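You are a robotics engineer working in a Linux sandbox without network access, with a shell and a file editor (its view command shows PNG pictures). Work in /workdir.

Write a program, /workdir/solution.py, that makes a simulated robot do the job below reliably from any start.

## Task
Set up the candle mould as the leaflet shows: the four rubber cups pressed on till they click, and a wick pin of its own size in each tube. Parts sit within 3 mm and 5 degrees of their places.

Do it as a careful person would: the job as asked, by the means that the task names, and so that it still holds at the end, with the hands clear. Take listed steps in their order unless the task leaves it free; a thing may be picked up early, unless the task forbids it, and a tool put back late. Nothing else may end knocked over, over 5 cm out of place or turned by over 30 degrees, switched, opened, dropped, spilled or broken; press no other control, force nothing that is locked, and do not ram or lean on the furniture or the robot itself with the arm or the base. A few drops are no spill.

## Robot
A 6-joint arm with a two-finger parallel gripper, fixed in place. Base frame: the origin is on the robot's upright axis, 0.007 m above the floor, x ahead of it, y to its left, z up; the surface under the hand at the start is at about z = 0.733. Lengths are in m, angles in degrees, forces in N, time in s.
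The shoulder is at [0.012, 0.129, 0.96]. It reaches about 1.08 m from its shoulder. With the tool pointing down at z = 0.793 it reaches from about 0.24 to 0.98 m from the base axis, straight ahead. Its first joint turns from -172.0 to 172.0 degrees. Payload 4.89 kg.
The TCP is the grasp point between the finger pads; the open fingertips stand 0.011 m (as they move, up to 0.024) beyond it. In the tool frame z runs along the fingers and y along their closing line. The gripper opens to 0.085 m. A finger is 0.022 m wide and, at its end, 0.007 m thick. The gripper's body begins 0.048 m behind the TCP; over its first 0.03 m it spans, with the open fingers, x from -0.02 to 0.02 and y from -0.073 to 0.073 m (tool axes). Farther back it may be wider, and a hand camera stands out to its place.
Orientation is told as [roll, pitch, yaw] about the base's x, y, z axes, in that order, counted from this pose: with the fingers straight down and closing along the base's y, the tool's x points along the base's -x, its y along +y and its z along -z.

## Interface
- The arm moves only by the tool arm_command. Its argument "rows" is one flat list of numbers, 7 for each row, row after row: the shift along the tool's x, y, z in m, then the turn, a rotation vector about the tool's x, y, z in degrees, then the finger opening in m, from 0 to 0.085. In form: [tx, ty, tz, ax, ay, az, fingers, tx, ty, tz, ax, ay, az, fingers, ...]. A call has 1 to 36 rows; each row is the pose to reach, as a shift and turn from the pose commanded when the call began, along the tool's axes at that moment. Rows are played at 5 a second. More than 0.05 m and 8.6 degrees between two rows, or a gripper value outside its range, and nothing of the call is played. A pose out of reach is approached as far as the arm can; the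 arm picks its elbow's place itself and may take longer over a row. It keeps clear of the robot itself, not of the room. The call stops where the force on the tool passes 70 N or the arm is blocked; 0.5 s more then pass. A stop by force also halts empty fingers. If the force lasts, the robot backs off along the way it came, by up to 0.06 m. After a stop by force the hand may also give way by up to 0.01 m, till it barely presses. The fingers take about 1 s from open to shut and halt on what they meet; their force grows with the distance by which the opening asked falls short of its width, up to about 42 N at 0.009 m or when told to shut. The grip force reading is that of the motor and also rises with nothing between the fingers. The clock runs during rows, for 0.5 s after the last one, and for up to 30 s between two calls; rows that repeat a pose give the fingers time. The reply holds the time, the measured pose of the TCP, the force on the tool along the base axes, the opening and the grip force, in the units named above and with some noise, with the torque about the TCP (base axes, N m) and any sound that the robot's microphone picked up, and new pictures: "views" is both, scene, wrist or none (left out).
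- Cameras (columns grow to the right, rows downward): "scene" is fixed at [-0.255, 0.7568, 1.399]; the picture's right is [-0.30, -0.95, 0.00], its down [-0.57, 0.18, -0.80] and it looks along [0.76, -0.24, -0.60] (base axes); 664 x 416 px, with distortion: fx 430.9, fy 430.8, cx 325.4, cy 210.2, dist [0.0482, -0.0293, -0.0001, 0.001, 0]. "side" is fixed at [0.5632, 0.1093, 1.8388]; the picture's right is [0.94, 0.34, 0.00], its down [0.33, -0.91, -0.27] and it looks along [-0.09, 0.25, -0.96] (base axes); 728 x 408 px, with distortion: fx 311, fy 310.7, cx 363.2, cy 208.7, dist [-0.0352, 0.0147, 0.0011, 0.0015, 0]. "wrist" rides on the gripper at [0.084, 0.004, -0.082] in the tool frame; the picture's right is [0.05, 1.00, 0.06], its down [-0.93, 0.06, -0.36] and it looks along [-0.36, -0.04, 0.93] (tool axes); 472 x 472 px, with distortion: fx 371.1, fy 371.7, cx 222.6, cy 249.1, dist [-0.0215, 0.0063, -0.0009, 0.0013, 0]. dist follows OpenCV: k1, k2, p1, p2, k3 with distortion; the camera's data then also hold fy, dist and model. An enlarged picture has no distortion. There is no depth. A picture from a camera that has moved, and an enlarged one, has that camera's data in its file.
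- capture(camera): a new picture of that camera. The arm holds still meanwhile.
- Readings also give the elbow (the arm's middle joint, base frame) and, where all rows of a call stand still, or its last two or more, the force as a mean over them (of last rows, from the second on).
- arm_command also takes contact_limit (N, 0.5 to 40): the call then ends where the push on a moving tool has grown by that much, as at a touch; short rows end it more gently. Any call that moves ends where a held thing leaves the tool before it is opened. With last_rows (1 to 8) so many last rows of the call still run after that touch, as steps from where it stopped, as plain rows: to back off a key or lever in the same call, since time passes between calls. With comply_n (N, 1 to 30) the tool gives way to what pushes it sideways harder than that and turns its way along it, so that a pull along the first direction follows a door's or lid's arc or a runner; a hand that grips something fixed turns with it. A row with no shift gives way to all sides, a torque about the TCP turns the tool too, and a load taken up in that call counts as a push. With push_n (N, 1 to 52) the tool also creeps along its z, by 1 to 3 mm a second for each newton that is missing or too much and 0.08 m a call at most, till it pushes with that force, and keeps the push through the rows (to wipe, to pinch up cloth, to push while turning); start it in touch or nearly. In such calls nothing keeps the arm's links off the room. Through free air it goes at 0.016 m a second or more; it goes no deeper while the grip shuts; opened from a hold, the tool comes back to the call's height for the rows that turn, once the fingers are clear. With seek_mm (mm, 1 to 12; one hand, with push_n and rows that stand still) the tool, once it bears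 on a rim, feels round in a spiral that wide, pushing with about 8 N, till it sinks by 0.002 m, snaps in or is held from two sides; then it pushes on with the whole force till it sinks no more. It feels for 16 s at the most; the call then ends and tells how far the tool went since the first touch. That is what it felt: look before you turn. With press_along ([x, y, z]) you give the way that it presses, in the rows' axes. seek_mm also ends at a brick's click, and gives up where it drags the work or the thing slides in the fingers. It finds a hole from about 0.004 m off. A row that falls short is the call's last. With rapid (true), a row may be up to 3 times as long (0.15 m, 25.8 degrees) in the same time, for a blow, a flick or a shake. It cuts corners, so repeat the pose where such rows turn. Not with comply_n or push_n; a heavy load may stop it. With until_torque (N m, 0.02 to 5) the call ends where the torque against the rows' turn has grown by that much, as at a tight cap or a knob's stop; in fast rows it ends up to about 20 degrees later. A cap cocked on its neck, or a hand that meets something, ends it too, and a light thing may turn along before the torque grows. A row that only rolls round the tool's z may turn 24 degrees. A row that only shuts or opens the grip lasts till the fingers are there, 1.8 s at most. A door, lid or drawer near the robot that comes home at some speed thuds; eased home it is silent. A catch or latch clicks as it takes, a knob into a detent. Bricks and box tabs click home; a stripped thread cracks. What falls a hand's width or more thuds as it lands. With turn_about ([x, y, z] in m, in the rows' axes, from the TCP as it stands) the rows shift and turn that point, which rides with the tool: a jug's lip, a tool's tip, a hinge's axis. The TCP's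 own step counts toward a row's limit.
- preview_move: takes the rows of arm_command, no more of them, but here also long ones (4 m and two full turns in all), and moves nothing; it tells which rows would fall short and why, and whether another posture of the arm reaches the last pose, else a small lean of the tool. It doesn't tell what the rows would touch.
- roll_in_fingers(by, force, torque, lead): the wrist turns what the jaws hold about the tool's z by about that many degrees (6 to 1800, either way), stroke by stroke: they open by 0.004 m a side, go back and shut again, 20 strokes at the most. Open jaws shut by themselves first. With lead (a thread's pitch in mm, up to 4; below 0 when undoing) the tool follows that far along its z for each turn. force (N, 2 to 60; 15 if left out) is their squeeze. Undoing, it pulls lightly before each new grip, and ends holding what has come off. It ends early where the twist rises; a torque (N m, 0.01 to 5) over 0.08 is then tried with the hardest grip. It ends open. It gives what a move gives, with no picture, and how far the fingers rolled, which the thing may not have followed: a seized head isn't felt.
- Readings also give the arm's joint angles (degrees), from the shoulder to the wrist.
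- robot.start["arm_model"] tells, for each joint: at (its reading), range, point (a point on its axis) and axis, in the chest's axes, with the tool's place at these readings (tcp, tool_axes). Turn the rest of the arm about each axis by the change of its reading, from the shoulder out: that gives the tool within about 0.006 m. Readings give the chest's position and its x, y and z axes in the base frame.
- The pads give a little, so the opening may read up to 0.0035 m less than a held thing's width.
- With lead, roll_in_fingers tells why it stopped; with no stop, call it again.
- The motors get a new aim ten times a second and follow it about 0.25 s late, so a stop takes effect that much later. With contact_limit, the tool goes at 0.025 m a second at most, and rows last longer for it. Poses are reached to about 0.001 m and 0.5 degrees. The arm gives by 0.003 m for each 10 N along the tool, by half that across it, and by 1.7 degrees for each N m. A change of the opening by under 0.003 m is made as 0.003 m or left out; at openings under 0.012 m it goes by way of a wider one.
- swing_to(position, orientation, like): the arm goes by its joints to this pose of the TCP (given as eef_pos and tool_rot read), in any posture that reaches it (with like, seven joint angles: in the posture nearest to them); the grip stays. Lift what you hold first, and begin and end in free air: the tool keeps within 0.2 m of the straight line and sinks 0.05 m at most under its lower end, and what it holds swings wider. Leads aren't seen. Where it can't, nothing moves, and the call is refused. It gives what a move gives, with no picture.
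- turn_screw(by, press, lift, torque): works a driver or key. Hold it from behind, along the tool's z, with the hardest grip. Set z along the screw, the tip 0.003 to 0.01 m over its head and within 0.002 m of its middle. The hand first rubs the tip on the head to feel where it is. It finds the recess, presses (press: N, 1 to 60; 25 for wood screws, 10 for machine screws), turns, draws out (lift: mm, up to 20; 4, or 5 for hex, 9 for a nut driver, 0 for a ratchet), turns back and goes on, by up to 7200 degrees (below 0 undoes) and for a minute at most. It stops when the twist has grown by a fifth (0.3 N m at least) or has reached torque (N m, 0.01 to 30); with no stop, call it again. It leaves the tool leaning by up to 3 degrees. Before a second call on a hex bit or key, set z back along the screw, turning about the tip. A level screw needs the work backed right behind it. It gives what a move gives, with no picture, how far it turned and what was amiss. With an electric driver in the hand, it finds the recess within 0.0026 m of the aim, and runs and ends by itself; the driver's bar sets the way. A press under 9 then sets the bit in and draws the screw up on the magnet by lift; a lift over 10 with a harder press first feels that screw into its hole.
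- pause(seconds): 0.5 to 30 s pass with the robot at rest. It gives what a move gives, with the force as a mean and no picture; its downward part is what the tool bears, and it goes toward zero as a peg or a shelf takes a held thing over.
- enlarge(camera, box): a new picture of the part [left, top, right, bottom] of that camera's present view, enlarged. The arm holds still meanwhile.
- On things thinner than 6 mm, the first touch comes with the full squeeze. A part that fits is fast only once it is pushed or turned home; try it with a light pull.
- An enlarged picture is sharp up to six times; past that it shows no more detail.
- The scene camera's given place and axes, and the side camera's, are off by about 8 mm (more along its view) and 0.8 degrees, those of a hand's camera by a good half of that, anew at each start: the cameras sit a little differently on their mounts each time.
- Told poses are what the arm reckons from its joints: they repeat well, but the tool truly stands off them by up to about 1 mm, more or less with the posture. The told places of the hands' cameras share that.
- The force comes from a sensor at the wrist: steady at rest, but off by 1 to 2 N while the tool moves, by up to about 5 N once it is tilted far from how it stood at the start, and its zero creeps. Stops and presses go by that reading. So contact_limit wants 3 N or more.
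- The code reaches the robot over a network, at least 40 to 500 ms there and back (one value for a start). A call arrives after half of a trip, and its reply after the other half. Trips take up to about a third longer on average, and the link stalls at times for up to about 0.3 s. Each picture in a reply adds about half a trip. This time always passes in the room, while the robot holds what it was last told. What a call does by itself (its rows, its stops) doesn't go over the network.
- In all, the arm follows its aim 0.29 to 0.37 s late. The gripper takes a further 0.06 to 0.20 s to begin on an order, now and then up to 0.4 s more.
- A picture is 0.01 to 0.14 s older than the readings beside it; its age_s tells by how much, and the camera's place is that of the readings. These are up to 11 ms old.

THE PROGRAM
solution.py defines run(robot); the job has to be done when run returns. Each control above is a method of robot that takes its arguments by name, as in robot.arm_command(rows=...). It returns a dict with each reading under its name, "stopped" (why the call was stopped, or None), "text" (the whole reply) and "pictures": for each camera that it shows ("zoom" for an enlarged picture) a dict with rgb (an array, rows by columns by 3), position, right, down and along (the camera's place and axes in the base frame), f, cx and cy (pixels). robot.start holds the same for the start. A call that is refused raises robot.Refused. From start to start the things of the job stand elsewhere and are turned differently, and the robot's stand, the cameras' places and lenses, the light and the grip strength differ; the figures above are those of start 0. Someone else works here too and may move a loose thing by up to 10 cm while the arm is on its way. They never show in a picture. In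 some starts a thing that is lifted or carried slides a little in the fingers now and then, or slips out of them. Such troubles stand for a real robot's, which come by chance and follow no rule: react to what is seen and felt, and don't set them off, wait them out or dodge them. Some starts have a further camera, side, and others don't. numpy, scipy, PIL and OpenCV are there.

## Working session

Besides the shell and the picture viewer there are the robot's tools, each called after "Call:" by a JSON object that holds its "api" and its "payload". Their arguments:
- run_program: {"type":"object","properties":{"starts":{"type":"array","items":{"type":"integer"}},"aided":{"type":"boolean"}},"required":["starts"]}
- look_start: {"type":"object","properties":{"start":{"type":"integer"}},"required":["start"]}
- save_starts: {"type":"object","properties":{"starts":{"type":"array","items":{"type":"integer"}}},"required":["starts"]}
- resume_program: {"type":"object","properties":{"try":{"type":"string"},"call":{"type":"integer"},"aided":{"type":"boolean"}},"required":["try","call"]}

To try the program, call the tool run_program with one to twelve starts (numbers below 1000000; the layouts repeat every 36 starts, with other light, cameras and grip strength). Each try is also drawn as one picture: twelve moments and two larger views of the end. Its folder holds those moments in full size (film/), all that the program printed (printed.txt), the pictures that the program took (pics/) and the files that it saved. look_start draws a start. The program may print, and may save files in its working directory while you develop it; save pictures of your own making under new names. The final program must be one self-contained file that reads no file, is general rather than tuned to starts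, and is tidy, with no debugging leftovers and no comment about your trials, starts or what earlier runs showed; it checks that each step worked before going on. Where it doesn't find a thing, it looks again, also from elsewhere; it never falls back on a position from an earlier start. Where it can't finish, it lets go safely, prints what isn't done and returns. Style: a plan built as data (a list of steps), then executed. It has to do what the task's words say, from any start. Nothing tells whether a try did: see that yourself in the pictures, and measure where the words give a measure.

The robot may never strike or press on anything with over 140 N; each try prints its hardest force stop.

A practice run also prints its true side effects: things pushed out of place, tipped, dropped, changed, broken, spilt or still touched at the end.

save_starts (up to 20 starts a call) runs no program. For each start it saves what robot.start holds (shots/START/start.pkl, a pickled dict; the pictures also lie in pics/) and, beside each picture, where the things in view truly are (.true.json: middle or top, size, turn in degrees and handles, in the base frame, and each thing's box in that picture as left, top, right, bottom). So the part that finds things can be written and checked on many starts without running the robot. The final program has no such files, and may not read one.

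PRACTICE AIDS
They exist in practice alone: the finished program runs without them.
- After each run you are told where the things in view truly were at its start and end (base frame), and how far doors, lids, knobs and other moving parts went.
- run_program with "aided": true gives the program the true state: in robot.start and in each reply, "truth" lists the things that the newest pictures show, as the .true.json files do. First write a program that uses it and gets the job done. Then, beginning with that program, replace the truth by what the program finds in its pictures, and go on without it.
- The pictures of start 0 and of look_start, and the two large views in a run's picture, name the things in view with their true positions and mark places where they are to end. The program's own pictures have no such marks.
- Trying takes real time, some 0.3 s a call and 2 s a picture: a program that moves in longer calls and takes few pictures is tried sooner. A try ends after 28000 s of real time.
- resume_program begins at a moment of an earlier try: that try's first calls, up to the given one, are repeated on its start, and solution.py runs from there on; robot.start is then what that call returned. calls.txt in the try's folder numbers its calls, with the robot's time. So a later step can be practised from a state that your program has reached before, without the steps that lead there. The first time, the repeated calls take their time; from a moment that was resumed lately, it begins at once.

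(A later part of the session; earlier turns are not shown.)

```bash
cd /workdir && cat parts/35_search.py parts/40_arm.py parts/50_room.py
```

```text
# ---------------------------------------------------------------- finding things

class Relief:
    """How high the table and the things on it stand, with the things grown by a margin."""

    def __init__(self, things, level, margin, cell=2 * MM):
        skin = np.vstack([thing.skin for thing in things])
        self.cell, self.corner = cell, skin[:, :2].min(0) - margin - 12 * cell
        cells = ((skin[:, :2] - self.corner) / cell).astype(int)
        heights = np.zeros(cells.max(0) + cells.min(0) + 1, np.float32)
        np.maximum.at(heights, tuple(cells.T), np.maximum(skin[:, 2] - level, 0))
        heights = cv2.morphologyEx(heights, cv2.MORPH_CLOSE, disc(4 * MM / cell))
        self.heights = cv2.dilate(heights, disc(margin / cell)) + np.float32(level)

    def under(self, points):
        cells = ((points[..., :2] - self.corner) / self.cell).astype(int)
        rows, columns = self.heights.shape
        return self.heights[np.clip(cells[..., 0], 0, rows - 1), np.clip(cells[..., 1], 0, columns - 1)]

    def clearance(self, poses, points):
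        """For each pose, how far the lowest of the points that ride with it stays above the relief."""
        gaps = [np.zeros(0)]
        for first in range(0, len(poses), 200):
            batch = poses[first:first + 200]
            moved = points @ np.swapaxes(batch[:, :3, :3], 1, 2) + batch[:, None, :3, 3]
            gaps.append((moved[..., 2] - self.under(moved)).min(1))
        return np.concatenate(gaps)


def disc(radius):
    span = np.arange(-int(radius + 0.5), int(radius + 0.5) + 1)
    return (np.hypot(*np.meshgrid(span, span)) < radius + 0.5).astype(np.uint8)


def stud_row(view, level):
    """The pixels of the base's four bright studs, in their order, or None."""
    height = level + 16 * MM
    per_mm = view.f * MM / view.project(view.on_level(view.centre, height))[1]
    red = np.log(cv2.GaussianBlur(view.rgb[..., 0].astype(np.float32), (0, 0), 1.8 * per_mm) + 15)
    ring = disc(9 * per_mm)
    ring = ring - cv2.erode(ring, disc(1), borderValue=0)
    lone = (red - cv2.dilate(red, ring)) * (red == cv2.dilate(red, disc(5 * per_mm)))
    rows, columns = np.nonzero(lone > 0.12)
    order = np.argsort(-lone[rows, columns])[:60]
    pixels, strength = np.column_stack([columns, rows])[order], lone[rows, columns][order]
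    spots = view.on_level(pixels, height)
    shares = (np.array(STUDS)[:, None] - STUDS[0]) / np.ptp(STUDS)
    best, found = 0, None
    for a, b in combinations(spots, 2):
        if 0.82 < np.linalg.norm(b - a) / (np.ptp(STUDS) * MM) < 1.12:
            misses = np.linalg.norm((a + shares * (b - a))[:, None] - spots, axis=-1)
            row = misses.argmin(1)
            merit = strength[row].min() * (1 - misses.min(1).max() / (3.5 * MM))
            if merit > best:
                best, found = merit, pixels[row]
    return found if best > 0.1 else None


def gauge_base(views, level):
    """Finds the base by its studs, and with it the kit's scale, the table and the camera's mount."""
    rows = [(view, row) for view in views if (row := stud_row(view, level)) is not None]
    if not rows:
        return None
    spots = [view.on_level(row, level + 16 * MM) for view, row in rows]
    centres = np.mean(spots, axis=1)
    usual = np.linalg.norm(centres[:, None] - centres, axis=-1).sum(1).argmin()
    along = spots[usual][-1] - spots[usual][0]
    rows = [(view, row[np.argsort(seen @ along)]) for (view, row), seen in zip(rows, spots)
            if np.linalg.norm(seen.mean(0) - centres[usual]) < 0.05]
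    mount = views[0].mount
    base = Thing("base", pose(), Kit(1, level))
    guess = np.r_[np.zeros(6), centres[usual][:2], level, bearing(along), 0.96]
    spread = np.r_[4 * MM, 4 * MM, 8 * MM, [0.008] * 3, 0.05, 0.05, 0.015, 10, 0.05]

    def misses(changes):
        values = guess + changes * spread
        mount.fix = pose(Rotation.from_rotvec(values[3:6]).as_matrix(), values[:3])
        base.pose, base.kit.scale = pose(turn(Z, values[9]), values[6:9]), values[10]
        studs = apply(base.pose, np.array([(x, 0, 16.5) for x in STUDS]) * MM * base.kit.scale)
        return np.r_[np.ravel([view.project(studs)[0] - row for view, row in rows]), changes]

    misses(least_squares(misses, np.zeros(len(guess)), loss="soft_l1").x)
    fit([base], [view for view, _ in rows], (), (5, 3, 2, 1.5, 1), (5, 5, 5, 0.01, 0.01, 3), kit=base.kit)
    base.kit.level = base.pose[2, 3]
    base.kit.grey = np.median(np.log(colours_on(base, [view for view, _ in rows]) + 10), axis=0)
    return base


def colours_on(thing, views, others=()):
    skin = thing.skin[::len(thing.skin) // 300 + 1]
    colours = [sample(view.rgb, view.project(skin[view.shows(skin, others)])[0]) for view in views]
    return np.vstack(colours + [np.zeros((1, 3))]).astype(np.float32)


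def table_outline(views, known):
    """The outline of what the views show of the table's top, which has one tint."""
    span = np.arange(-1.4, 1.4, 0.01)
    ground = np.stack([*np.meshgrid(span, span), np.full((len(span),) * 2, known[0].kit.level)], axis=-1)
    tints = np.full((len(views), *ground.shape[:2], 2), np.nan, np.float32)
    for view, tint in zip(views, tints):
        pixels = view.project(ground)[0]
        seen = view.frames(pixels)
        seen[seen] = view.shows(ground[seen], known)
        tint[seen] = np.diff(np.log(view.tones(3, pixels[seen])), axis=-1)
    between = cv2.convexHull(np.float32(np.vstack([thing.skin[:, :2] for thing in known])))
    sure = cv2.fillConvexPoly(np.zeros(ground.shape[:2], np.uint8), np.int32((between - span[0]) / 0.01), 1)
    alike = np.linalg.norm(tints - np.nanmedian(tints[:, sure > 0], axis=(0, 1)), axis=-1) < 0.16
    top = cv2.morphologyEx(np.uint8(2 * alike.sum(0) > np.isfinite(tints[..., 0]).sum(0)) | sure, cv2.MORPH_OPEN, disc(2))
    patches = cv2.connectedComponents(top)[1]
    return cv2.convexHull(np.float32(ground[patches == np.median(patches[sure > 0])][:, :2]))


class Rest(NamedTuple):
    """A way to lie: the tilt, the step of the yaws to try, how high it is propped (mm), and how usual it is."""
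    tilt: float
    step: float = 360
    props: float = 0
    odds: float = 1
    roll: float = 0


RESTS = {
    "base": [Rest(0, 3)], "rack": [Rest(0, 3)], "tray": [Rest(0, 3)], "leaflet": [Rest(60, 2)],
    "rail": [Rest(0, 3, props=15), Rest(0, 3, props=4)],
    "cup": [Rest(0), Rest(28, 30, odds=0.85), Rest(90, 15, odds=0.7), Rest(180, odds=0.7)],
    "upright": [Rest(0, 6), Rest(90, 4, odds=0.8)],
    "tube": [Rest(0), Rest(74, 3), Rest(86, 3), Rest(91, 3, props=6), Rest(180, odds=0.6)],
    "pin": [Rest(0), Rest(0, props=-7), Rest(14, 30), Rest(180, odds=0.7),
            *(Rest(tilt, 8) for tilt in (58, 72, 88, 110, 124, 138))],
}
# Further ways to lie, for a thing that has fallen against another.
LEANS = {
    "rail": [*(Rest(tilt, 3, odds=0.8, roll=90) for tilt in (8, 16, 24)), Rest(30, 3, odds=0.8),
             *(Rest(0, 3, props=height, odds=0.8) for height in (35, 102, 122))],
    "cup": [Rest(tilt, 20, odds=0.6) for tilt in (60, 120, 150)],
    "upright": [*(Rest(tilt, 4, odds=0.7) for tilt in (20, 45, 62, 76, 104, 118)),
                *(Rest(90, 4, odds=0.6, roll=roll) for roll in (30, 60, 90, 120, 150))],
    "tube": [Rest(tilt, 4, odds=0.8) for tilt in (20, 42, 60, 102, 115, 130)],
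}
SURE, LIKELY = 0.45, 0.08
FACING_THE_ROBOT = ("leaflet", "tray")
EYES = unit(np.array([p for p in product((-1, -0.42, 0, 0.42, 1), repeat=3) if np.abs(p).max() == 1]))

# The colours of the kinds, against the base's grey: bounds on the logs of red/green, green/blue and green.
OAK = [(0.15, 0.45), (0.18, 0.55), (-0.5, 1.0)]
PEWTER = [(-0.3, 0.15), (-0.12, 0.12), (-3, 3)]
TINTS = {
    "base": [(-0.08, 0.08), (-0.08, 0.08), (-1.2, 0.25)],
    "leaflet": [(-0.1, 0.1), (-0.1, 0.1), (0.5, 3)],
    "tray": [(-0.08, 0.08), (-0.05, 0.1), (0, 1.0)],
    "rack": [(0.42, 1.2), (-0.15, 0.4), (-1.0, 0.7)],
    "cup": [(0.42, 1.3), (-0.15, 0.45), (-1.2, 0.9)],
    "slim pin": [(0.08, 0.42), (0.2, 0.55), (-0.3, 1.2)],
    "stout pin": [(0.08, 0.48), (0.08, 0.33), (-1.0, 0.5)],
    "rail": OAK, "upright": OAK, "slim tube": PEWTER, "stout tube": PEWTER,
}


def likeness(thing, colours):
    """How well colours suit a thing, from 0 to 1."""
    red, green, blue = np.moveaxis(np.log(colours + 10) - thing.kit.grey, -1, 0)
    beyond = sum((value - np.clip(value, *bounds)) ** 2
                 for value, bounds in zip((red - green, green - blue, green), TINTS[thing.kind]))
    return 1 / (1 + beyond / 0.07 ** 2)


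@lru_cache(maxsize=32)
def templates(shape):
    """The point where a shape's edges are densest, and even samples of its outline from each of EYES."""
    anchor = np.average(shape.creases[:, :3], axis=0, weights=shape.creases[:, 6])
    samples = []
    for eye in EYES:
        edges = shape.outline(anchor + 0.6 * eye)
        ladder = np.cumsum(edges[:, 6] * np.linalg.norm(np.cross(edges[:, 3:6], eye), axis=1))
        samples.append(edges[np.searchsorted(ladder, (np.arange(72) + 0.5) / 72 * ladder[-1]), :6]
                       if len(edges) else np.zeros((72, 6)))
    return anchor, np.array(samples) - np.r_[anchor, 0, 0, 0]


class EdgeField:
    """The edges of a view that no known thing accounts for, sorted by direction and spread a little."""

    BINS = 8
    COARSE = 3

    def __init__(self, view, known, grain, around):
        self.view, self.zoom = view, min(1.0, view.project(around)[1] / view.f / grain)
        small = cv2.resize(view.rgb, None, fx=self.zoom, fy=self.zoom, interpolation=cv2.INTER_AREA)
        colours = cv2.GaussianBlur(small.astype(np.float32), (0, 0), 0.8)
        across, down = (cv2.Sobel(np.log(colours + 40), -1, *order, scale=0.25) for order in ((1, 0), (0, 1)))
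        doubled = np.sum((across + 1j * down) ** 2, axis=-1)
        power, heading = np.abs(doubled), np.angle(doubled) / 2
        pixels = np.moveaxis(np.indices(power.shape, np.float32)[::-1], 0, -1)
        normal = np.stack([np.cos(heading), np.sin(heading)], axis=-1)
        ridge = (power >= sample(power, pixels + normal)) & (power >= sample(power, pixels - normal))
        clarity = ridge * power / (power + np.float32(0.07 ** 2))
        maps = [clarity * np.cos(heading - np.float32(np.pi * k / self.BINS)) ** 16 for k in range(self.BINS)]
        for thing in known:
            self._erase(maps, thing)
        spread = np.array([cv2.GaussianBlur(cv2.dilate(m, disc(2)), (0, 0), 1.0) for m in maps])
        self.maps = np.clip(100 * (spread - 0.4 * spread.mean(0)), -10, 100).astype(np.int8)
        coarse = np.s_[::self.COARSE, ::self.COARSE]
        ground = view.on_level((pixels[coarse] + 0.5) / self.zoom - 0.5, around[2])[1::3, 1::3]
        open_to_view = view.shows(ground.reshape(-1, 3), [thing for thing in known if thing.kind == "leaflet"])
        self.open = cv2.resize(np.uint8(open_to_view.reshape(ground.shape[:2])), power.shape[::-1])
        self.open[[0, -1]] = self.open[:, [0, -1]] = 0
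        self.maps[:, self.open == 0] = 20
        self.colours = colours[coarse].copy()
        self.edges = np.array([cv2.GaussianBlur(cv2.blur(m, (3, 3))[coarse], (0, 0), 4) for m in maps])
        self._promise = {}

    def _pixels(self, points):
        return (self.view.project(points)[0] + 0.5) * self.zoom - 0.5

    def _bins(self, points, tangents):
        ahead = self._pixels(points + tangents * MM) - self._pixels(points)
        return np.round((bearing(ahead) + 90) * self.BINS / 180).astype(int) % self.BINS

    def _erase(self, maps, thing):
        edges = thing.shape.outline(apply(inverse(thing.pose), self.view.camera[:3, 3]))
        points, tangents = apply(thing.pose, edges[:, :3]), edges[:, 3:6] @ thing.pose[:3, :3].T
        strokes = np.stack([self._pixels(points + side * 2 * MM * tangents) for side in (-1, 1)], axis=1)
        bins = self._bins(points, tangents)
        for k, image in enumerate(maps):
            alike = (bins - k + 2) % self.BINS < 5
            cv2.polylines(image, list(np.round(strokes[alike]).astype(np.int32)), False, 0, 3)

    def shows(self, points):
        return sample(self.open, self._pixels(points)) > 0.5

    def promise(self, thing, points):
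        """How much of a thing's colour lies round the points; for a small thing, also how many edges."""
        if thing.kind not in self._promise:
            promise = cv2.GaussianBlur(likeness(thing, self.colours).astype(np.float32), (0, 0), 2.4)
            if thing.family in ROUND:
                promise *= np.median(self.edges, axis=0)
            elif not thing.large:
                promise *= cv2.GaussianBlur(self.edges.mean(0), (0, 0), 8)
            self._promise = {thing.kind: promise}
        return sample(self._promise[thing.kind], self._pixels(points) / self.COARSE)

    def scores(self, samples, rotations, anchors):
        """How well an outline matches at each of some nearby anchors (rows), for each rotation (columns)."""
        centre = anchors.mean(0)
        nearest = ((self.view.camera[:3, 3] - centre) @ rotations @ EYES.T).argmax(1)
        points, tangents = (samples[nearest, :, k:k + 3] @ np.swapaxes(rotations, 1, 2) for k in (0, 3))
        offsets = np.round(self._pixels(centre + points) - self._pixels(centre)).astype(np.int32)
        spots = np.round(self._pixels(anchors)).astype(np.int32)
        _, height, width = self.maps.shape
        columns = np.clip(spots[:, 0, None, None] + offsets[..., 0], 0, width - 1)
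        rows = np.clip(spots[:, 1, None, None] + offsets[..., 1], 0, height - 1)
        planes = (self._bins(centre + points, tangents) * height * width).astype(np.int32)
        return self.maps.take(rows * width + columns + planes).sum(-1, dtype=np.int16) / (100 * samples.shape[1])


def proposals(thing, rests, fields, spots, count):
    """The likeliest poses, with their scores, of a thing that rests on one of the spots."""
    anchor, samples = templates(thing.shape)
    found = []
    for rest in rests:
        rotations = turn(Z, np.arange(0, 360, rest.step)) @ turn(X, rest.tilt) @ turn(Z, rest.roll)
        anchors = spots + Z * (rest.props * MM - ((thing.shape.skin - anchor) @ rotations[0, 2]).min())
        seen = np.array([field.shows(anchors) for field in fields])
        shares = seen / (seen.sum(0) + 0.3)
        promise = np.sum([field.promise(thing, anchors) for field in fields] * shares, axis=0)
        chosen = np.argsort(-promise)[:min(2500, np.sum(promise > 0.02 * promise.max()))]
        tiles = np.floor(anchors[chosen] / (0.05, 0.05, 0.02)) @ (1e4, 1e2, 1)
        for tile in np.unique(tiles):
            group = chosen[tiles == tile]
            total = sum(share[:, None] * field.scores(samples, rotations, anchors[group])
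                        for field, share in zip(fields, shares[:, group]) if share.any())
            if thing.kind in FACING_THE_ROBOT:
                total = total * (angle_between(rotations[:, :2, 1], anchors[group[0], :2]) < 75)
            place, rotation = np.unravel_index(total.argmax(), total.shape)
< truncated lines 275-314 >
... else (3, 3, 3, 6, 6, 6)
    reaches = np.array([4, 2.5, 1.5]) * (1.7 if thing.large else 1)
    for chosen in [fields] + [[field] for field in fields if thorough]:
        for score, guess in proposals(thing, rests, chosen, spots, count if chosen is fields else 2):
            showing = [field.view for field in fields if field.shows(guess.skin[::20]).mean() > 0.2]
            if not showing:
                continue
            if chosen is not fields:
                fit([guess], [chosen[0].view], known, reaches, slack)
                fit([guess], showing, known, reaches[:2] * 2, slack)
            fit([guess], showing, known, reaches, slack)
            tint = likeness(guess, colours_on(guess, showing, known)).mean()
            yield guess, showing, score * min(1, tint / 0.7) ** 2


def search(wanted, views, known, area, above=0, thorough=False):
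    """Finds what it can of the wanted things in an area, given as a test of points. Gives each with its merit."""
    large = wanted[0].large
    grain = 2 * MM if large else 0.8 * MM
    spots = supports(area, known, grain, not large) + Z * above
    few = spots[::len(spots) // 300 + 1]
    framed = [few[view.frames(view.project(few)[0])] for view in views]
    fields = [EdgeField(view, known, grain, part.mean(0)) for view, part in zip(views, framed) if len(part)]
    found, lacking = {}, Counter(thing.kind for thing in wanted)
    if not fields:
        return found

    def merit(guess, showing, prior):
        share, visible = agreement(guess, showing, [*known, *found], found)
        return prior * (share - 0.25) * visible ** 0.25

    queue = [(merit(*entry), entry) for thing in {thing.kind: thing for thing in wanted}.values()
             for entry in guesses(thing, 4 + 3 * (lacking[thing.kind] - large), fields, spots, known, thorough)]
    while queue:
        queue.sort(key=lambda item: item[0])
        stale, entry = queue.pop()
        guess = entry[0]
        crowded = any(overlap(guess, other) for other in [*known, *found] if not other.large)
        if stale > LIKELY and lacking[guess.kind] and not crowded:
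            fresh = merit(*entry)
            if fresh > 0.97 * stale:
                found[guess] = fresh
                lacking[guess.kind] -= 1
            else:
                queue.append((fresh, entry))
    return found


# ---------------------------------------------------------------- the arm

FINGERS_DOWN = np.diag([-1.0, 1.0, -1.0])


class Kinematics:
    """The arm in the posture that it starts in: elbow up, wrist unflipped."""

    FULL = 0.994

    def __init__(self, start):
        arm, chest = start["arm_model"], np.array(start["chest position"])
        points, axes = np.array(arm["point"]) + chest, np.array(arm["axis"])
        self.origin = np.r_[points[0, :2], points[1, 2]]
        self.upper_arm = np.linalg.norm(np.cross(points[3] - points[1], axes[1]))
        self.forearm = np.linalg.norm(np.cross(points[4] - points[3], axes[1]))
        self.aside = (points[6] - points[0]) @ axes[1]
        self.wrist = abs((points[6] - points[5]) @ axes[5])
        self.hand = (np.array(arm["tcp"]) + chest - points[5]) @ axes[6]

    def solve(self, T):
        """For tool poses: the wrist's (pitch, yaw, roll), the arm's stretch, and points along its far end."""
        x, z = T[..., :3, 0], T[..., :3, 2]
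        centre = T[..., :3, 3] - self.hand * z - self.origin
        radius = np.maximum(np.linalg.norm(centre[..., :2], axis=-1), abs(self.aside))
        swing = np.arctan2(centre[..., 1], centre[..., 0]) - np.arcsin(self.aside / radius)
        ahead = np.multiply.outer(np.cos(swing), X) + np.multiply.outer(np.sin(swing), Y)
        left = np.cross(Z, ahead)
        pitch = np.arctan2(-np.sum(z * ahead, -1), -z[..., 2])
        yaw = np.arccos(np.clip(np.sum(z * left, -1), -1, 1))
        link = ahead * np.cos(pitch)[..., None] - Z * np.sin(pitch)[..., None]
        roll = np.arctan2(-np.sum(x * np.cross(z, link), -1), -np.sum(x * link, -1))
        knee = centre - self.wrist * link
        end = knee - self.aside * left
        stretch = np.linalg.norm(end, axis=-1) / (self.upper_arm + self.forearm)
        elbow = end / 2 + np.cross(unit(end), left) * (self.upper_arm * np.sqrt(1 - np.minimum(stretch, 1) ** 2))[..., None]
        housings = np.stack([centre, knee, *(end + share * (elbow - end) for share in (0, 0.25, 0.5))], axis=-2)
        return np.degrees(np.stack([pitch, yaw, roll], axis=-1)), stretch, housings + self.origin

    def reaches(self, T):
        angles, stretch, _ = self.solve(T)
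        return np.all(np.abs(angles - (0, 90, 0)) < (88, 62, 170), axis=-1) & (stretch > 0.36) & (stretch < self.FULL)

    def drawn_in(self, poses):
        """The poses, each moved toward the robot as far as it takes to come within reach."""
        for _ in range(60):
            excess = np.maximum(self.solve(poses)[1] - self.FULL, 0)
            if not excess.any():
                break
            inward = unit((self.origin - poses[..., :3, 3]) * (1, 1, 0))
            poses = shifted(poses, inward * (0.8 * excess + 0.2 * MM * (excess > 0))[..., None])
        return poses

    def tool_pose(self, places, angles):
        """Tool poses from places of the TCP and the wrist's angles."""
        (pitch, yaw, roll), out = np.transpose(angles), places - self.origin
        aside = self.aside + self.hand * np.cos(np.radians(yaw))
        swing = bearing(out) - np.degrees(np.arcsin(np.clip(aside / np.linalg.norm(out[..., :2], axis=-1), -1, 1)))
        return pose(turn(Z, swing) @ turn(Y, pitch) @ turn(X, 90 - yaw) @ FINGERS_DOWN @ turn(Z, roll), places)

    def sweep(self, a, b):
        """Rows from one pose to another, in an arc round the robot and with the wrist turning evenly."""
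        ends = np.array([a, b])
        out = ends[:, :3, 3] - self.origin
        ends = np.column_stack([np.hypot(*out[:, :2].T), bearing(out), out[:, 2], self.solve(ends)[0]])
        for count in range(2, 200):
            marks = np.linspace(*ends, count)
            places = turn(Z, marks[:, 1])[:, :, 0] * marks[:, :1] + Z * marks[:, 2:3] + self.origin
            poses = self.tool_pose(places, marks[:, 3:])
            if np.all(row_count(poses[:-1], poses[1:]) <= 1):
                break
        return poses[1:]


def row_count(a, b, stride=0.044):
    step = inverse(a) @ b
    turning = np.linalg.norm(rotation_vector(step[..., :3, :3]), axis=-1)
    return np.maximum(np.linalg.norm(step[..., :3, 3], axis=-1) / stride, turning / 7.8)


def straight(a, b, stride=0.044):
    """Rows along a straight line from one pose to another."""
    shares = np.linspace(0, 1, int(row_count(a, b, stride)) + 2)[1:, None]
    step = inverse(a) @ b
    spin = Rotation.from_rotvec(shares * rotation_vector(step[:3, :3]), degrees=True)
    return a @ pose(spin.as_matrix(), shares * step[:3, 3])


class Arm:
    """Moves the tool and takes pictures with the wrist camera."""

    ROWS_PER_CALL = 22

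    def __init__(self, robot):
        self.robot, self.reading, self.asked, self.clicked = robot, robot.start, OPEN, False
        self.kinematics = Kinematics(robot.start)
        self.lens = robot.start["pictures"]["wrist"]
        self.mount = Mount(inverse(self.tool) @ camera_pose(self.lens), pose())

    @property
    def tool(self):
        rotation = Rotation.from_euler("xyz", self.reading["tool_rot"], degrees=True).as_matrix()
        return pose(rotation @ FINGERS_DOWN, self.reading["eef_pos"])

    @property
    def opening(self):
        return self.reading["grip_width"]

    @property
    def force(self):
        return np.array(self.reading["force"])

    @property
    def gripping(self):
        return self.reading["gripper_force"] > 4

    def play(self, poses, **options):
        """Sends the tool through the poses. Tells whether it got to the last one without a stop."""
        for first in range(0, len(poses), self.ROWS_PER_CALL):
            batch = np.array(poses[first:first + self.ROWS_PER_CALL])
            steps = inverse(self.tool) @ batch
            rows = np.column_stack([steps[:, :3, 3], rotation_vector(steps[:, :3, :3]), [self.asked] * len(steps)])
            self.reading = self.robot.arm_command(rows=rows.ravel().tolist(), **options)
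            self.clicked |= any(sound in str(self.reading.get("heard")) for sound in ("snap", "click"))
            if self.reading["stopped"] or row_count(self.tool, batch[-1]) > 0.15:
                return False
        return True

    def lower(self, goal, height):
        """Comes straight down to a pose from some height above it, or as far as to a touch."""
        above = shifted(goal, Z * height)
        return self.play([*straight(self.tool, above, 0.005), *straight(above, goal, 0.005), goal], contact_limit=4)

    def rise(self, height, stride):
        goal = self.kinematics.drawn_in(shifted(self.tool, Z * height))
        return any(self.play([*straight(self.tool, goal, stride), goal]) for _ in range(2))

    def press(self, force, seconds=0.6, **options):
        """Pushes straight down."""
        self.play([self.tool] * round(5 * seconds), push_n=force, press_along=(-self.tool[2, :3]).tolist(), **options)

    def set_fingers(self, opening, wait=0):
        self.asked = float(np.clip(opening, 0, OPEN))
        self.reading = self.robot.arm_command(rows=([0.0] * 6 + [self.asked]) * (2 + round(5 * wait)))

    def _view(self, boxes):
        tiles = [self.robot.enlarge(camera="wrist", box=[int(round(n)) for n in box])["pictures"]["zoom"]
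                 for box in boxes]
        return View(tiles, self.mount, self.opening)

    def look_wide(self, sharp=False):
        """The camera's whole view; a sharp one is joined from four enlarged quarters."""
        size = np.array(self.lens["rgb"].shape[1::-1])
        part = size // 2 + 8 if sharp else size
        corners = sorted(set(product(*zip((0, 0), size - part))))
        return self._view([(*corner, *(corner + part)) for corner in corners])

    def look_at(self, points, margin=0.012):
        """An enlarged view that holds the points."""
        size = np.array(self.lens["rgb"].shape[1::-1])
        local = apply(inverse(self.tool @ self.mount.true), points)
        depth = np.maximum(local[:, 2:], 0.02)
        low, high = (extreme((local[:, :2] + side * margin) / depth, axis=0) * self.lens["f"]
                     + (self.lens["cx"], self.lens["cy"]) for extreme, side in ((np.min, -1), (np.max, 1)))
        low, high = np.clip([low, high], 0, size)
        half = int(np.clip((high - low).max() / 2, 40, size.min() / 2))
        middle = np.round(np.clip((low + high) / 2, half, size - half))
        return self._view([(*(middle - half), *(middle + half))])


# ---------------------------------------------------------------- room to move

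class Room:
    """The free space over the table, for a hand that is to stay well away from some things."""

    def __init__(self, things, kinematics):
        self.things, self.kinematics, self.level = things, kinematics, things[0].kit.level
        self.exact = Relief(things, self.level, 0)
        self.near = Relief(things, self.level, 0.01, cell=0.003)
        self.far = Relief(things, self.level, 0.065, cell=0.01)

    def body_gap(self, poses, thinning=1):
        """How far the gripper's body, the camera, the wrist and the forearm stay above everything."""
        housings = self.kinematics.solve(poses)[2]
        arm = (housings[..., 2] - 0.07 - self.far.under(housings)).min(-1)
        return np.minimum(arm, self.near.clearance(poses, hand_body()[::thinning]))

    def gap(self, poses, openings, load=np.zeros((0, 3))):
        points = np.vstack([*(hand_shape(round(opening, 3)).skin[::3] for opening in openings), load[::2]])
        return np.minimum(self.body_gap(poses), self.near.clearance(poses, points))

    def route(self, start, goal, openings, load):
        """Rows that rise, cross over as low as is safe, and come down to the goal; with a load, slowly."""
        routes = []
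        for height in min(start[2, 3], goal[2, 3]) + np.arange(0, 0.32, 0.02):
            a, b = (shifted(T, Z * max(0, height - T[2, 3])) for T in (start, goal))
            legs = straight(start, a, 0.03), self.kinematics.sweep(a, b), straight(b, goal, 0.03)
            wanted = np.concatenate([[start], *legs])
            marks = self.kinematics.drawn_in(wanted)
            off_plumb = np.min([np.linalg.norm(marks[:, :2] - T[:2], axis=(1, 2)) for T in (start, goal)], axis=0) > 0.003
            between = [straight(p, q, 0.015) for p, q, test in zip(marks, marks[1:], off_plumb[:-1] | off_plumb[1:]) if test]
            gap = self.gap(np.concatenate(between), openings, load).min() if between else 1
            routes.append((min(gap, 0.015), -height, marks))
            if gap > 0.015:
                break
        marks = max(routes, key=lambda route: route[:2])[2]
        steps = [(p, q) for p, q in zip([start, *marks[1:]], marks[1:]) if row_count(p, q) > 1e-6]
        return [T for p, q in steps for T in straight(p, q, 0.016 if len(load) else 0.048)]

    def vantage(self, arm, points, distance, earlier, ignore, best_side):
        """A tool pose from which the points are well in sight, and from another side than in earlier views."""
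        target = (points.min(0) + points.max(0)) / 2
        sides = np.vstack([Z, *(turn(Z, np.arange(0, 360, 30)) @ turn(Y, tilt) @ Z for tilt in (15, 28, 42, 55))])
        bodies = [(thing.shape, thing.pose) for thing in self.things if thing is not ignore]
        probes = points[::len(points) // 40 + 1]
        costs = np.array([3 - 3 * in_sight(probes, target + distance * side, bodies).mean() for side in sides])
        costs += (angle_between(sides, best_side) / (50 if best_side is Z else 20)) ** 2
        for view in earlier:
            costs += 3 * np.exp(-(angle_between(sides, view.camera[:3, 3] - target) / 28) ** 2)
        above_fingers = turn(Z, np.arange(0, 360, 20)) @ turn(X, -6)
        axes = np.array([frame(-side) for side in sides])[:, None] @ above_fingers
        ranges = distance * np.array([1, 1.25, 1.6, 2.1])
        cameras = pose(axes, (target + np.multiply.outer(ranges, sides))[:, :, None])
        poses = cameras @ inverse(arm.mount.true)
        angles, stretch, _ = self.kinematics.solve(poses)
        costs = costs[:, None] + 2.5 * np.log(ranges)[:, None, None] + 20 * np.maximum(stretch - 0.96, 0)
        costs += np.sum(np.abs(angles - self.kinematics.solve(arm.tool)[0]), axis=-1) / 400
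        for view in earlier:
            costs += 0.6 * np.exp(-((angles[..., 2] - self.kinematics.solve(view.tool)[0][2]) / 50) ** 2)
        usable = self.kinematics.reaches(poses)
        poses = poses[usable][np.argsort(costs[usable])]
        for batch in np.array_split(poses, len(poses) // 60 + 1):
            clear = batch[self.gap(batch, [OPEN]) > 0.02]
            if len(clear):
                return clear[0]
        return None
```

```bash
cd /workdir && sed -n 272,318p parts/35_search.py; cat parts/60_grasps.py
```

```text
            if thing.kind in FACING_THE_ROBOT:
                total = total * (angle_between(rotations[:, :2, 1], anchors[group[0], :2]) < 75)
            place, rotation = np.unravel_index(total.argmax(), total.shape)
            found.append((total.max() * rest.odds, anchors[group[place]], rotations[rotation]))
    kept = []
    for score, place, rotation in sorted(found, key=lambda entry: -entry[0]):
        near = [R for _, p, R in kept if np.linalg.norm(p - place) < 0.025]
        if len(kept) < count and len(near) < 2 and all(angle_between(R[:, 2], rotation[:, 2]) > 22 for R in near):
            kept.append((score, place, rotation))
    return [(score, thing.at(pose(rotation, place - rotation @ anchor))) for score, place, rotation in kept]


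def overlap(a, b):
    """Whether two things would share the same room."""
    if np.linalg.norm(a.middle - b.middle) > a.shape.radius + b.shape.radius:
        return False
    a, b = sorted((a, b), key=lambda thing: thing.shape.radius)
    return np.mean(b.shape.distance(apply(inverse(b.pose), a.skin[::3])) < -MM) > 0.12 or \
        np.linalg.norm(a.middle - b.middle) < 0.008


def supports(area, known, grain, raised):
    """Points of an area that a thing may rest on: the table, the flat plates, and if raised also higher tops."""
    level = known[0].kit.level
    span = np.arange(-1.3, 1.3, 3 * grain)
    spots = np.stack([*np.meshgrid(span, span), np.full((len(span),) * 2, level)], axis=-1).reshape(-1, 3)
    spots = spots[area(spots)]
    if not raised:
        return spots
    plates = [thing for thing in known if thing.large and thing.kind != "leaflet"]
    low = Relief([thing for thing in plates if thing.middle[2] < level + 0.04], level, 0).under(spots) - level
    high = Relief(plates, level, 0).under(spots) - level
    layers = (np.minimum(low, 8 * MM), low > -1), (low, low > 0.01), (high, high > low + 0.01)
    return np.vstack([(spots + np.outer(height, Z))[where] for height, where in layers])


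def guesses(thing, count, fields, spots, known, thorough):
    """Fitted poses that a thing may have, each with the views that show it and how likely it seemed at first.

    A thorough search also goes by each view alone, which doesn't depend on how high the thing lies.
    """
    rests = RESTS[thing.family] + LEANS.get(thing.family, []) * thorough
    slack = (8, 8, 0.2, 0.3, 0.3, 4) if thing.large and thing.kind != "rail" else (3, 3, 3, 6, 6, 6)
    reaches = np.array([4, 2.5, 1.5]) * (1.7 if thing.large else 1)
    for chosen in [fields] + [[field] for field in fields if thorough]:
        for score, guess in proposals(thing, rests, chosen, spots, count if chosen is fields else 2):
            showing = [field.view for field in fields if field.shows(guess.skin[::20]).mean() > 0.2]
# ---------------------------------------------------------------- taking hold

class Hold(NamedTuple):
    """Two opposite points (mm) where the pads may take a thing, which is alike for some length up its axis.

    Only a firm hold will do for fitting the thing. bite: how far (mm) the pads should reach past the points.
    sides: from where the hand may come, as angles round the line between the points.
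    """
    left: tuple
    right: tuple
    length: float = 0
    cost: float = 0
    firm: bool = False
    bite: float = 3
    sides: range = range(0, 360, 10)


def across(width, low, high, side=Y, off_axis=0, **traits):
    middle = Z * low + np.cross(Z, side) * off_axis
    return Hold(tuple(middle - side * width / 2), tuple(middle + side * width / 2), high - low, **traits)


def cup_holds():
    top, middle = across(22, 8.5, 16, firm=True, sides=range(-30, 31, 10)), across(22, 4, 12, cost=0.3)
    rims = [across(22, low, low + 5, cost=0.6, sides=range(0, 360, 5)) for low in (0, 11)]
    return [top, middle, *rims, Hold((0, 6, 0), (0, 6, 16), cost=2, sides=range(1))]


def upright_holds():
    faces = [across(13.7, 78, 98, firm=True), across(13.7, 10, 30)]
    edges = [across(width, low, low + 12, X, off_axis, cost=cost, firm=low > 60) for off_axis in (-4, 4)
             for width, low, cost in ((49.6, 72, 0.6), (23.8, 94, 1.4), (49.6, 44, 0.4), (49.6, 12, 1.4))]
    return faces + edges


def tube_holds(bore):
    neck = across(2 * bore + 3, 97, 112, firm=True)
    body = [across(2 * bore + 1.4, 58, 76), across(2 * bore + 1.4, 74, 90, cost=0.3),
            across(2 * bore + 1.4, 44, 60, cost=0.3), across(2 * bore + 1.4, 28, 42, cost=1)]
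    collar_and_mouth = Hold((0, bore + 3, 91.6), (0, bore - 2.1, 112.1), cost=2, bite=1, sides=range(1))
    return [neck, *body, collar_and_mouth]


def pin_holds(bore):
    knob, rim, wire = across(12, 45, 59, firm=True), across(2 * bore + 3.4, 40, 43, cost=1), across(3, 15, 31, cost=1.5)
    head, ends = Hold((0, 3 - bore, 33), (0, 4, 61), cost=2), Hold((0, 0, 0), (0, 2, 61), cost=2)
    return [knob, rim, wire, head, ends]


HOLDS = {
    "cup": cup_holds(),
    "upright": upright_holds(),
    "rail": [across(52, 0, 12, off_axis=x, cost=abs(x) / 20, firm=abs(x) < 40) for x in (0, -30, 30, -55, 55)],
    **{f"{size} tube": tube_holds(bore) for size, bore in BORE.items()},
    **{f"{size} pin": pin_holds(bore) for size, bore in BORE.items()},
}
RELEASE_GAP = 0.010
APPROACH = 0.045


@lru_cache(maxsize=None)
def grips(shape, hold):
    """Poses of the tool on a shape that take it by a hold, each with its cost and the width between the pads."""
    left, right = np.multiply([hold.left, hold.right], shape.mm)
    width, closing, bite = np.linalg.norm(right - left), unit(right - left), hold.bite * MM
    tip = tip_reach(width)
    line = (left + right) / 2 + np.outer(np.linspace(0, hold.length, 16), Z) * shape.mm
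    offsets = np.array([(x, 0, tip / MM - depth) for x in range(-10, 11) for depth in range(2, 18)]) * MM
    found = []
    for R in turn(closing, hold.sides) @ np.roll(frame(closing, -Z), -1, axis=1):
        held, body = ((points - line.mean(0)) @ R + offsets[:, None] for points in (line, shape.skin[::2]))
        cover = np.clip(np.minimum((11 - np.abs(held[..., 0]) / MM) / 3, (tip - held[..., 2]) / bite), 0, 1.5)
        cover = np.minimum(cover, 0.7 + 0.2 * cover).mean(1)
        aside, wide, beyond = np.abs(body[..., 0]), np.abs(body[..., 1]) > width / 2 + 0.5 * MM, body[..., 2] - tip
        fouled = (wide & (aside < 12.5 * MM) & (beyond < bite - 1.5 * MM)) | ((aside < 0.04) & (beyond < -0.05))
        costs = hold.cost + 4 * (1 - cover) + (np.abs(offsets[:, 0]) / 30 + (tip - offsets[:, 2]) / 100) / MM
        kept = []
        for k in np.argsort(costs):
            apart = all(np.linalg.norm(offsets[k] - offsets[j]) > 2.5 * MM for j in kept)
            deeper = bool(kept) and offsets[k, 2] < offsets[kept[0], 2] - 1.5 * MM
            if cover[k] > 0.5 and apart and not deeper and not fouled[k].any():
                kept.append(k)
        found += [(pose(R, line.mean(0) - R @ offsets[k]), costs[k], width, hold) for k in kept]
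    return found


class Site:
    """The room round one place: how far a point is, sideways, from anything that stands about as high."""

    HALF, HEIGHT, AMPLE = 110, 160, 6

    def __init__(self, things, centre):
        level = things[0].kit.level
        self.corner = np.r_[centre[:2] - self.HALF * MM, level]
        ground = self.corner[:2] + (np.moveaxis(np.indices((2 * self.HALF,) * 2), 0, -1) + 0.5) * MM
        heights = (Relief(things, level, 0, MM).under(ground) - level) / MM
        tops = np.clip(heights + 1.8, 0, self.HEIGHT - 1).astype(int)
        self.gaps = np.full((self.HEIGHT, *tops.shape), self.AMPLE, np.float32)
        levels = np.union1d([0], tops)
        for low, high in zip(levels, levels[1:]):
            gaps = cv2.distanceTransform(np.uint8(tops < high), cv2.DIST_L2, 3) - 0.5
            self.gaps[low:high, 1:-1, 1:-1] = np.minimum(gaps, self.AMPLE)[1:-1, 1:-1]

    def gap(self, poses, opening):
        """For each tool pose, the least room (mm) round the fingers."""
        points = hand_shape(round(opening, 3)).skin @ np.swapaxes(poses[:, :3, :3], 1, 2) + poses[:, None, :3, 3]
        cells = np.clip((points - self.corner) / MM, 0, np.roll(self.gaps.shape, -1) - 1).astype(int)
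        return self.gaps[cells[..., 2], cells[..., 0], cells[..., 1]].min(1).astype(float)


def tightness(gap):
    return np.where(gap > 0.4, 6 / np.maximum(gap, 0.4) - 1, np.inf)


def effort(poses, widths, rise, room, most_tilt):
    """A cost for coming straight down to each tool pose from some height; infinite where that plainly fails."""
    tilt, cant = (np.degrees(np.arccos(np.clip(-poses[..., 2, k], -1, 1))) - level for k, level in ((2, 0), (1, 90)))
    costs = np.where((tilt < most_tilt) & (np.abs(cant) < 35), (tilt / 42) ** 2 + (cant / 15) ** 2, np.inf)
    usable = np.nonzero(costs < np.inf)
    poses, half, tip = poses[usable], widths[usable[0]] / 2 + 3 * MM, tip_reach(widths[usable[0]])
    corners = np.array([(np.full(len(tip), x * MM), y * half, tip) for x in (-10, 10) for y in (-1, 1)])
    corners = np.einsum("nij,kjn->kni", poses[:, :3, :3], corners) + poses[:, :3, 3]
    raised = shifted(poses, Z * rise)
    stretch = room.kinematics.solve(raised)[1]
    possible = room.kinematics.reaches(poses) & room.kinematics.reaches(raised) & (stretch < 0.988)
    possible &= np.all(corners[..., 2] > room.exact.under(corners) + MM, axis=0)
    possible[possible] = room.body_gap(poses[possible], thinning=12) > 0.006
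    costs[usable] += np.where(possible, 25 * np.maximum(stretch - 0.95, 0), np.inf)
    return costs


def spins(thing):
    """The turns round its axis that leave a thing as it is."""
    return pose(turn(Z, np.arange(0, 360, 10 if thing.family in ROUND else 180)))


def nearest_spin(thing, goal):
    """Of the poses that look like the goal, the one that takes the least turning."""
    x = thing.pose[:3, 0]
    return pose(frame(goal[:3, 2], x if thing.family in ROUND else goal[:3, 0] * (goal[:3, 0] @ x)), goal[:3, 3])


def resting_poses(thing, spot, tilt):
    """Poses of a thing that rests on a spot at some tilt, turned this way and that."""
    yaws = [0] if thing.family in ROUND and tilt % 180 == 0 else [-130, -90, -65, -40, 0, 40, 65, 90, 130, 180]
    rotations = turn(Z, bearing(spot) - 90 + np.array(yaws)) @ turn(X, tilt)
    places = spot - rotations @ thing.shape.middle * (1, 1, 0)
    return list(pose(rotations, places - Z * (thing.shape.skin @ rotations[0, 2]).min()))


class Move(NamedTuple):
    """A way to carry a thing: the tool's pose on it, its width there, the opening to come with, and where it goes."""
    cost: float
    thing: Thing = None
    hold: Hold = None
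    grip: np.ndarray = None
    width: float = 0
    opening: float = 0
    goal: np.ndarray = None


def plan_move(thing, goals, rise, others, kinematics, failed, fitting):
    """The cheapest way to take a thing and lower it, by some way, to one of the goals. They lie close together."""
    if thing.family in ROUND:
        thing.pose = pose(frame(thing.axis, Z), thing.pose[:3, 3])
    choices = [grip for hold in HOLDS[thing.kind] if hold.firm or not fitting for grip in grips(thing.shape, hold)]
    on_thing = spins(thing) @ np.array([T for T, *_ in choices])[:, None]
    picks = thing.pose @ on_thing
    places = np.concatenate([goal @ on_thing for goal in goals], axis=1)
    widths, room = np.array([width for _, _, width, _ in choices]), Room(others, kinematics)
    pick_costs = effort(picks, widths, APPROACH, room, 64)
    for T in failed:
        near = np.linalg.norm(picks[..., :3, 3] - T[:3, 3], axis=-1) < 0.015
        pick_costs += 3 * near * np.exp(-np.sum((picks[..., :3, :3] - T[:3, :3]) ** 2, axis=(-1, -2)) / 0.4)
    place_costs = effort(places, widths, rise, room, 75)
    bounds = pick_costs.min(1) + place_costs.min(1) + [cost for _, cost, *_ in choices]
    best = Move(np.inf)
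    if bounds.min() == np.inf:
        return best
    around, between = Site(others + [thing], thing.middle), Site(others, thing.middle)
    there = Site(others, thing.at(goals[0]).middle)
    for k in np.argsort(bounds):
        if bounds[k] >= best.cost:
            break
        _, cost, width, hold = choices[k]
        i = np.flatnonzero(pick_costs[k] < best.cost)
        i = i[(between.gap(picks[k, i], width) > 0.4) & (room.body_gap(picks[k, i]) > 0.006)]
        if not len(i):
            continue
        site, play = (around, (14, 22, 32, 9, 6, 4)) if hold.bite > 1 else (between, (10,))
        openings = np.minimum(width + np.multiply(play, MM), OPEN)
        taking = pick_costs[k, i] + [tightness(site.gap(picks[k, i], opening)) for opening in openings]
        j = np.flatnonzero(cost + taking.min() + place_costs[k] < best.cost)
        j = j[room.body_gap(places[k, j]) > 0.006]
        if not len(j):
            continue
        gaps = np.minimum(there.gap(places[k, j], width), there.gap(places[k, j], width + RELEASE_GAP))
        leaving = place_costs[k, j] + tightness(gaps)
        cost += taking.min() + leaving.min()
        if cost < best.cost:
            opening, pick = np.unravel_index(taking.argmin(), taking.shape)
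            grip = on_thing[k, i[pick]]
            best = Move(cost, thing, hold, grip, width, openings[opening], places[k, j[leaving.argmin()]] @ inverse(grip))
    return best
```

```bash
cd /workdir && cat parts/70_bench.py
```

```text
# ---------------------------------------------------------------- keeping track of the table

class Setback(Exception):
    """Something did not go as it should."""


TABLE_LEVEL = 0.733
PARTS = ["cup"] * 4 + ["upright", "stout tube", "slim tube", "stout pin", "slim pin"] * 2


def sector(middle, half_angle, near, far):
    def inside(points):
        reach = np.linalg.norm(points[:, :2], axis=1)
        return (near < reach) & (reach < far) & (angle_between(points[:, :2], middle[:2]) < half_angle)
    return inside


def circle(middle, radius):
    return lambda points: np.linalg.norm((points - middle)[:, :2], axis=1) < radius


def rectangle_round(outline):
    middle, size, angle = cv2.minAreaRect(outline)
    return lambda points: np.all(np.abs((points[:, :2] - middle) @ turn(Z, angle)[:2, :2]) < np.divide(size, 2), axis=1)


def borne_out(thing, views, others):
    return agreement(thing, views, others)[0] > 0.45


def belied(thing, views, others):
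    """Whether the views show a thing's place well, and not the thing."""
    share, visible = agreement(thing, views, others)
    return share < 0.22 and visible > (300 if thing.large else 120)


def settle(thing, views, others, reach):
    """Fits a thing that rests somewhere; one that is nearly upright is taken to be so."""
    if not thing.large or thing.kind == "rail":
        fit([thing], views, others, (reach, 3, 1.5, 1), (4, 4, 4, 6, 6, 6))
    if angle_between(thing.axis, Z) < (6 if thing.kind == "cup" else 1.5):
        thing.pose = turned(thing.pose, frame(Z, thing.pose[:3, 0]) @ thing.pose[:3, :3].T, thing.middle)
        rise = 0.1 if thing.large and thing.kind != "rail" else 2
        fit([thing], views, others, (reach if thing.large else 1.5, 1.5, 1), (3, 3, rise, 0.001, 0.001, 1))


class Bench:
    """What the robot knows of the things on the table. It looks for them and moves among them."""

    def __init__(self, arm):
        self.arm, self.things, self.mould, self.missing = arm, [], [], []
        self.kit = self.tabletop = self.held = self.in_hand = None

    def others(self, *things):
        return [other for other in self.things if other not in things]

    def room(self):
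        return Room(self.others(self.held), self.arm.kinematics)

    def travel(self, goal):
        """Crosses over to a tool pose. Tells whether it got there."""
        load = apply(self.in_hand, self.held.shape.skin) if self.held else np.zeros((0, 3))
        rows = self.room().route(self.arm.tool, goal, (self.arm.opening, self.arm.asked), load)
        return self.arm.play([*rows, goal])

    def go(self, goal):
        if not self.travel(goal):
            self.arm.rise(0.02, 0.01)
            raise Setback("the arm was stopped on its way")

    def look_round(self, points, count, distance, wide=False, ignore=None, best_side=Z):
        """Views of some points from several sides."""
        views = []
        for _ in range(count):
            vantage = self.room().vantage(self.arm, points, distance, views, ignore, best_side)
            if vantage is None:
                raise Setback("there is no place to look from")
            self.go(vantage)
            if self.held:
                self.held.pose = self.arm.tool @ self.in_hand
            if wide and not self.held and self.arm.asked < OPEN:
                self.arm.set_fingers(OPEN)
            views.append(self.arm.look_wide(sharp=True) if wide else self.arm.look_at(points, 0.04))
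        return views

    def scan(self, middle, reach=0.73, half_angle=45):
        """Views from high above, along an arc round the robot."""
        arm, views = self.arm, []
        station = pose(turn(Y, -10) @ FINGERS_DOWN @ turn(Z, 90), (reach, 0, TABLE_LEVEL + 0.48))
        way = 1 if bearing(arm.tool[:3, 3]) < bearing(middle) else -1
        for angle in bearing(middle) + way * np.arange(-half_angle, half_angle + 1, 15):
            goal = pose(turn(Z, angle)) @ station
            raised = arm.kinematics.drawn_in(shifted(arm.tool, Z * (goal[2, 3] - arm.tool[2, 3])))
            if self.things:
                self.go(goal)
            elif not arm.play([*straight(arm.tool, raised), *arm.kinematics.sweep(raised, goal), goal]):
                raise Setback("the arm was stopped while looking over the table")
            if arm.asked < OPEN:
                arm.set_fingers(OPEN)
            views.append(arm.look_wide(sharp=True))
        return views

    def new(self, *kinds):
        return [Thing(kind, pose(), self.kit) for kind in kinds]

    def find_base(self):
        """Finds the base and the leaflet behind it, and gauges the kit and the camera. Gives the views."""
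        overseer = camera_pose(self.arm.robot.start["pictures"]["scene"])
        middle = overseer[:3, 3] + overseer[:3, 2] * (TABLE_LEVEL - overseer[2, 3]) / overseer[2, 2]
        for reach, half_angle in ((0.73, 45), (0.7, 60), (0.6, 90)):
            views = self.scan(middle, reach, half_angle)
            base = gauge_base(views, TABLE_LEVEL)
            if base is None:
                continue
            self.kit, middle = base.kit, base.middle
            self.things = [base, *search(self.new("leaflet"), views, [base], sector(middle, 35, 0.95, 1.3))]
            close = self.look_round(base.skin, 3, 0.34, wide=True, ignore=base)
            base = gauge_base(views + close, TABLE_LEVEL)
            if all(borne_out(base, [view], ()) for view in close):
                self.kit, self.things[0], self.mould = base.kit, base, [base]
                return views + close
        raise Setback("the base wasn't found")

    def survey(self):
        """Finds the base, the holders and the parts."""
        views = self.find_base()
        middle = self.mould[0].middle
        for kind in ("rail", "rack", "tray"):
            for reach in (None, 0.64):
                views += self.scan(middle, reach, 60) if reach else []
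                found = search(self.new(kind), views, self.things, sector(middle, 60 if reach else 45, 0.55, 1.08))
                if found:
                    break
            else:
                raise Setback(f"the {kind} wasn't found")
            self.things += found
        for holder in self.things[-2:]:
            close = self.look_round(holder.skin, 2, 0.42, wide=True, ignore=holder)
            settle(holder, close, self.things, 5)
            views += close
        self.tabletop, self.missing = table_outline(views, self.things), self.new(*PARTS)
        self.look_for_missing(views)
        if self.missing:
            self.look_everywhere()

    def miss(self, thing):
        self.things.remove(thing)
        self.missing.append(thing)

    def look_for_missing(self, views, area=circle(np.zeros(3), 1.2)):
        """Takes in the missing things that the views show. A doubtful find is first looked at closely."""
        ruled_out = []

        def worth_searching(points):
            return np.all([area(points), rectangle_round(self.tabletop)(points), *(~at(points) for at in ruled_out)], 0)

        for large in (True, False):
            for _ in range(3):
                wanted = [thing for thing in self.missing if thing.large == large]
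                found = search(wanted, views, self.things, worth_searching, thorough=len(wanted) < 4) if wanted else {}
                self.things += found
                for thing in found:
                    self.missing.remove(next(other for other in self.missing if other.kind == thing.kind))
                false = [thing for thing, merit in found.items() if merit < SURE and not self.inspect(thing)]
                for thing in false:
                    self.miss(thing)
                    ruled_out.append(circle(thing.middle, 0.02))
                if not false:
                    break

    def lose(self, thing):
        """Looks round the last known place of a thing that isn't there, for it and for what else has gone."""
        self.miss(thing)
        place = np.r_[thing.middle[:2], self.kit.level + 0.02]
        views = self.look_round(place + 0.08 * turn(Z, np.arange(0, 360, 30)) @ X, 3, 0.42, wide=True)
        gone = [other for other in self.things if belied(other, views, self.things)]
        for other in gone:
            if other not in self.mould and other.kind != "leaflet":
                self.miss(other)
        if self.mould[0] in gone:
            self.find_mould()
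        self.look_for_missing(views, circle(place, 0.3 if gone else 0.22))

    def look_everywhere(self):
        """Looks over the whole table, then closely round each large thing, till nothing is missing."""
        middle = self.mould[0].middle
        self.look_for_missing(self.scan(middle, 0.78, 45) + self.scan(middle, 0.6, 53))
        for thing in [thing for thing in self.things if thing.kind in ("rack", "base", "tray")]:
            if self.missing:
                self.look_for_missing(self.look_round(thing.skin, 4, 0.36, wide=True, ignore=thing))

    def follow_mould(self, views, reach, about):
        """Fits the base with all that is on it. Tells whether the views bear it out."""
        before = [thing.pose for thing in self.mould]
        slack = (3, 3, 0.5 if len(views) > 1 else 0.001, 0.001, 0.001, 1)
        fit(self.mould, views, self.things, (reach, 2, 1), slack, pose(place=about))
        shares, weights = np.transpose([agreement(thing, views, self.things) for thing in self.mould])
        if np.average(shares, weights=weights) > 0.4:
            return True
        for thing, T in zip(self.mould, before):
            thing.pose = T
        return False

    def find_mould(self):
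        """Looks at the mould from two sides, and for it if it has been moved. Gives the views."""
        base = self.mould[0]
        for distance in (0.3, 0.45, 0.45):
            skin = np.vstack([thing.skin for thing in self.mould])
            views = self.look_round(skin, 2, distance, wide=True, ignore=base)
            if self.follow_mould(views, 5, base.middle):
                return views
            top = next(thing for thing in reversed(self.mould) if thing.large)
            above = top.pose[2, 3] - base.pose[2, 3]
            for found in search([top], views, self.others(*self.mould), circle(base.middle, 0.16), above):
                move = nearest_spin(top, found.pose) @ inverse(top.pose)
                for thing in self.mould:
                    thing.pose = move @ thing.pose
        raise Setback("the mould is no longer where it was")

    def inspect(self, thing):
        """Looks at a thing and its neighbours from two sides. Gives the views, or None if it isn't there."""
        views = self.look_round(thing.skin, 2, 0.33 if thing.large else 0.24, wide=thing.large, ignore=thing)
        near = [other for other in self.others(thing) if other.shape.distance(apply(inverse(other.pose), [thing.middle])) < 0.05]
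        if set(near) & set(self.mould):
            self.follow_mould(views, 3, thing.middle)
        for other in near:
            if other not in self.mould and other.kind != "leaflet":
                settle(other, views, self.things, 3)
        settle(thing, views, self.things, 6)
        if thing.kind == "cup":
            self.find_mouth(thing, views)
        return views if all(borne_out(thing, [view], self.things) for view in views) else None

    def find_mouth(self, cup, views):
        """Settles which end of a cup is its mouth; at a cup that lies, it looks toward both ends."""
        if abs(cup.axis[2]) < 0.7 and borne_out(cup, views, self.things):
            views = [self.look_round(cup.skin, 1, 0.22, ignore=cup, best_side=Z + end * cup.axis)[0] for end in (-1, 1)]
        flipped = cup.at(turned(cup.pose, turn(cup.pose[:3, 0], 180), cup.middle))
        cup.pose = max(cup, flipped, key=lambda guess: agreement(guess, views, self.others(cup))[0]).pose

    def free_spots(self, thing, count):
        """Clear places for a thing, within easy reach and well away from the table's edge, the best first."""
        spots = np.array(list(product(np.arange(-1, 1, 0.015), repeat=2)))
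        inside = np.array([cv2.pointPolygonTest(self.tabletop, spot, True) for spot in spots])
        spots, inside = spots[inside > 0.05], inside[inside > 0.05]
        room = cKDTree(np.vstack([other.skin[::4, :2] for other in self.others(thing)])).query(spots)[0]
        costs = (np.maximum(0.12 - room, 0) / 0.025) ** 2 + (np.maximum(0.14 - inside, 0) / 0.04) ** 2
        costs += ((np.linalg.norm(spots, axis=1) - 0.72) / 0.13) ** 2
        costs += np.linalg.norm(spots - thing.middle[:2], axis=1) / 0.4
        chosen = []
        for _ in range(count):
            chosen.append(np.r_[spots[costs.argmin()], self.kit.level])
            costs[np.linalg.norm(spots - chosen[-1][:2], axis=1) < 0.12] = np.inf
        return chosen
```

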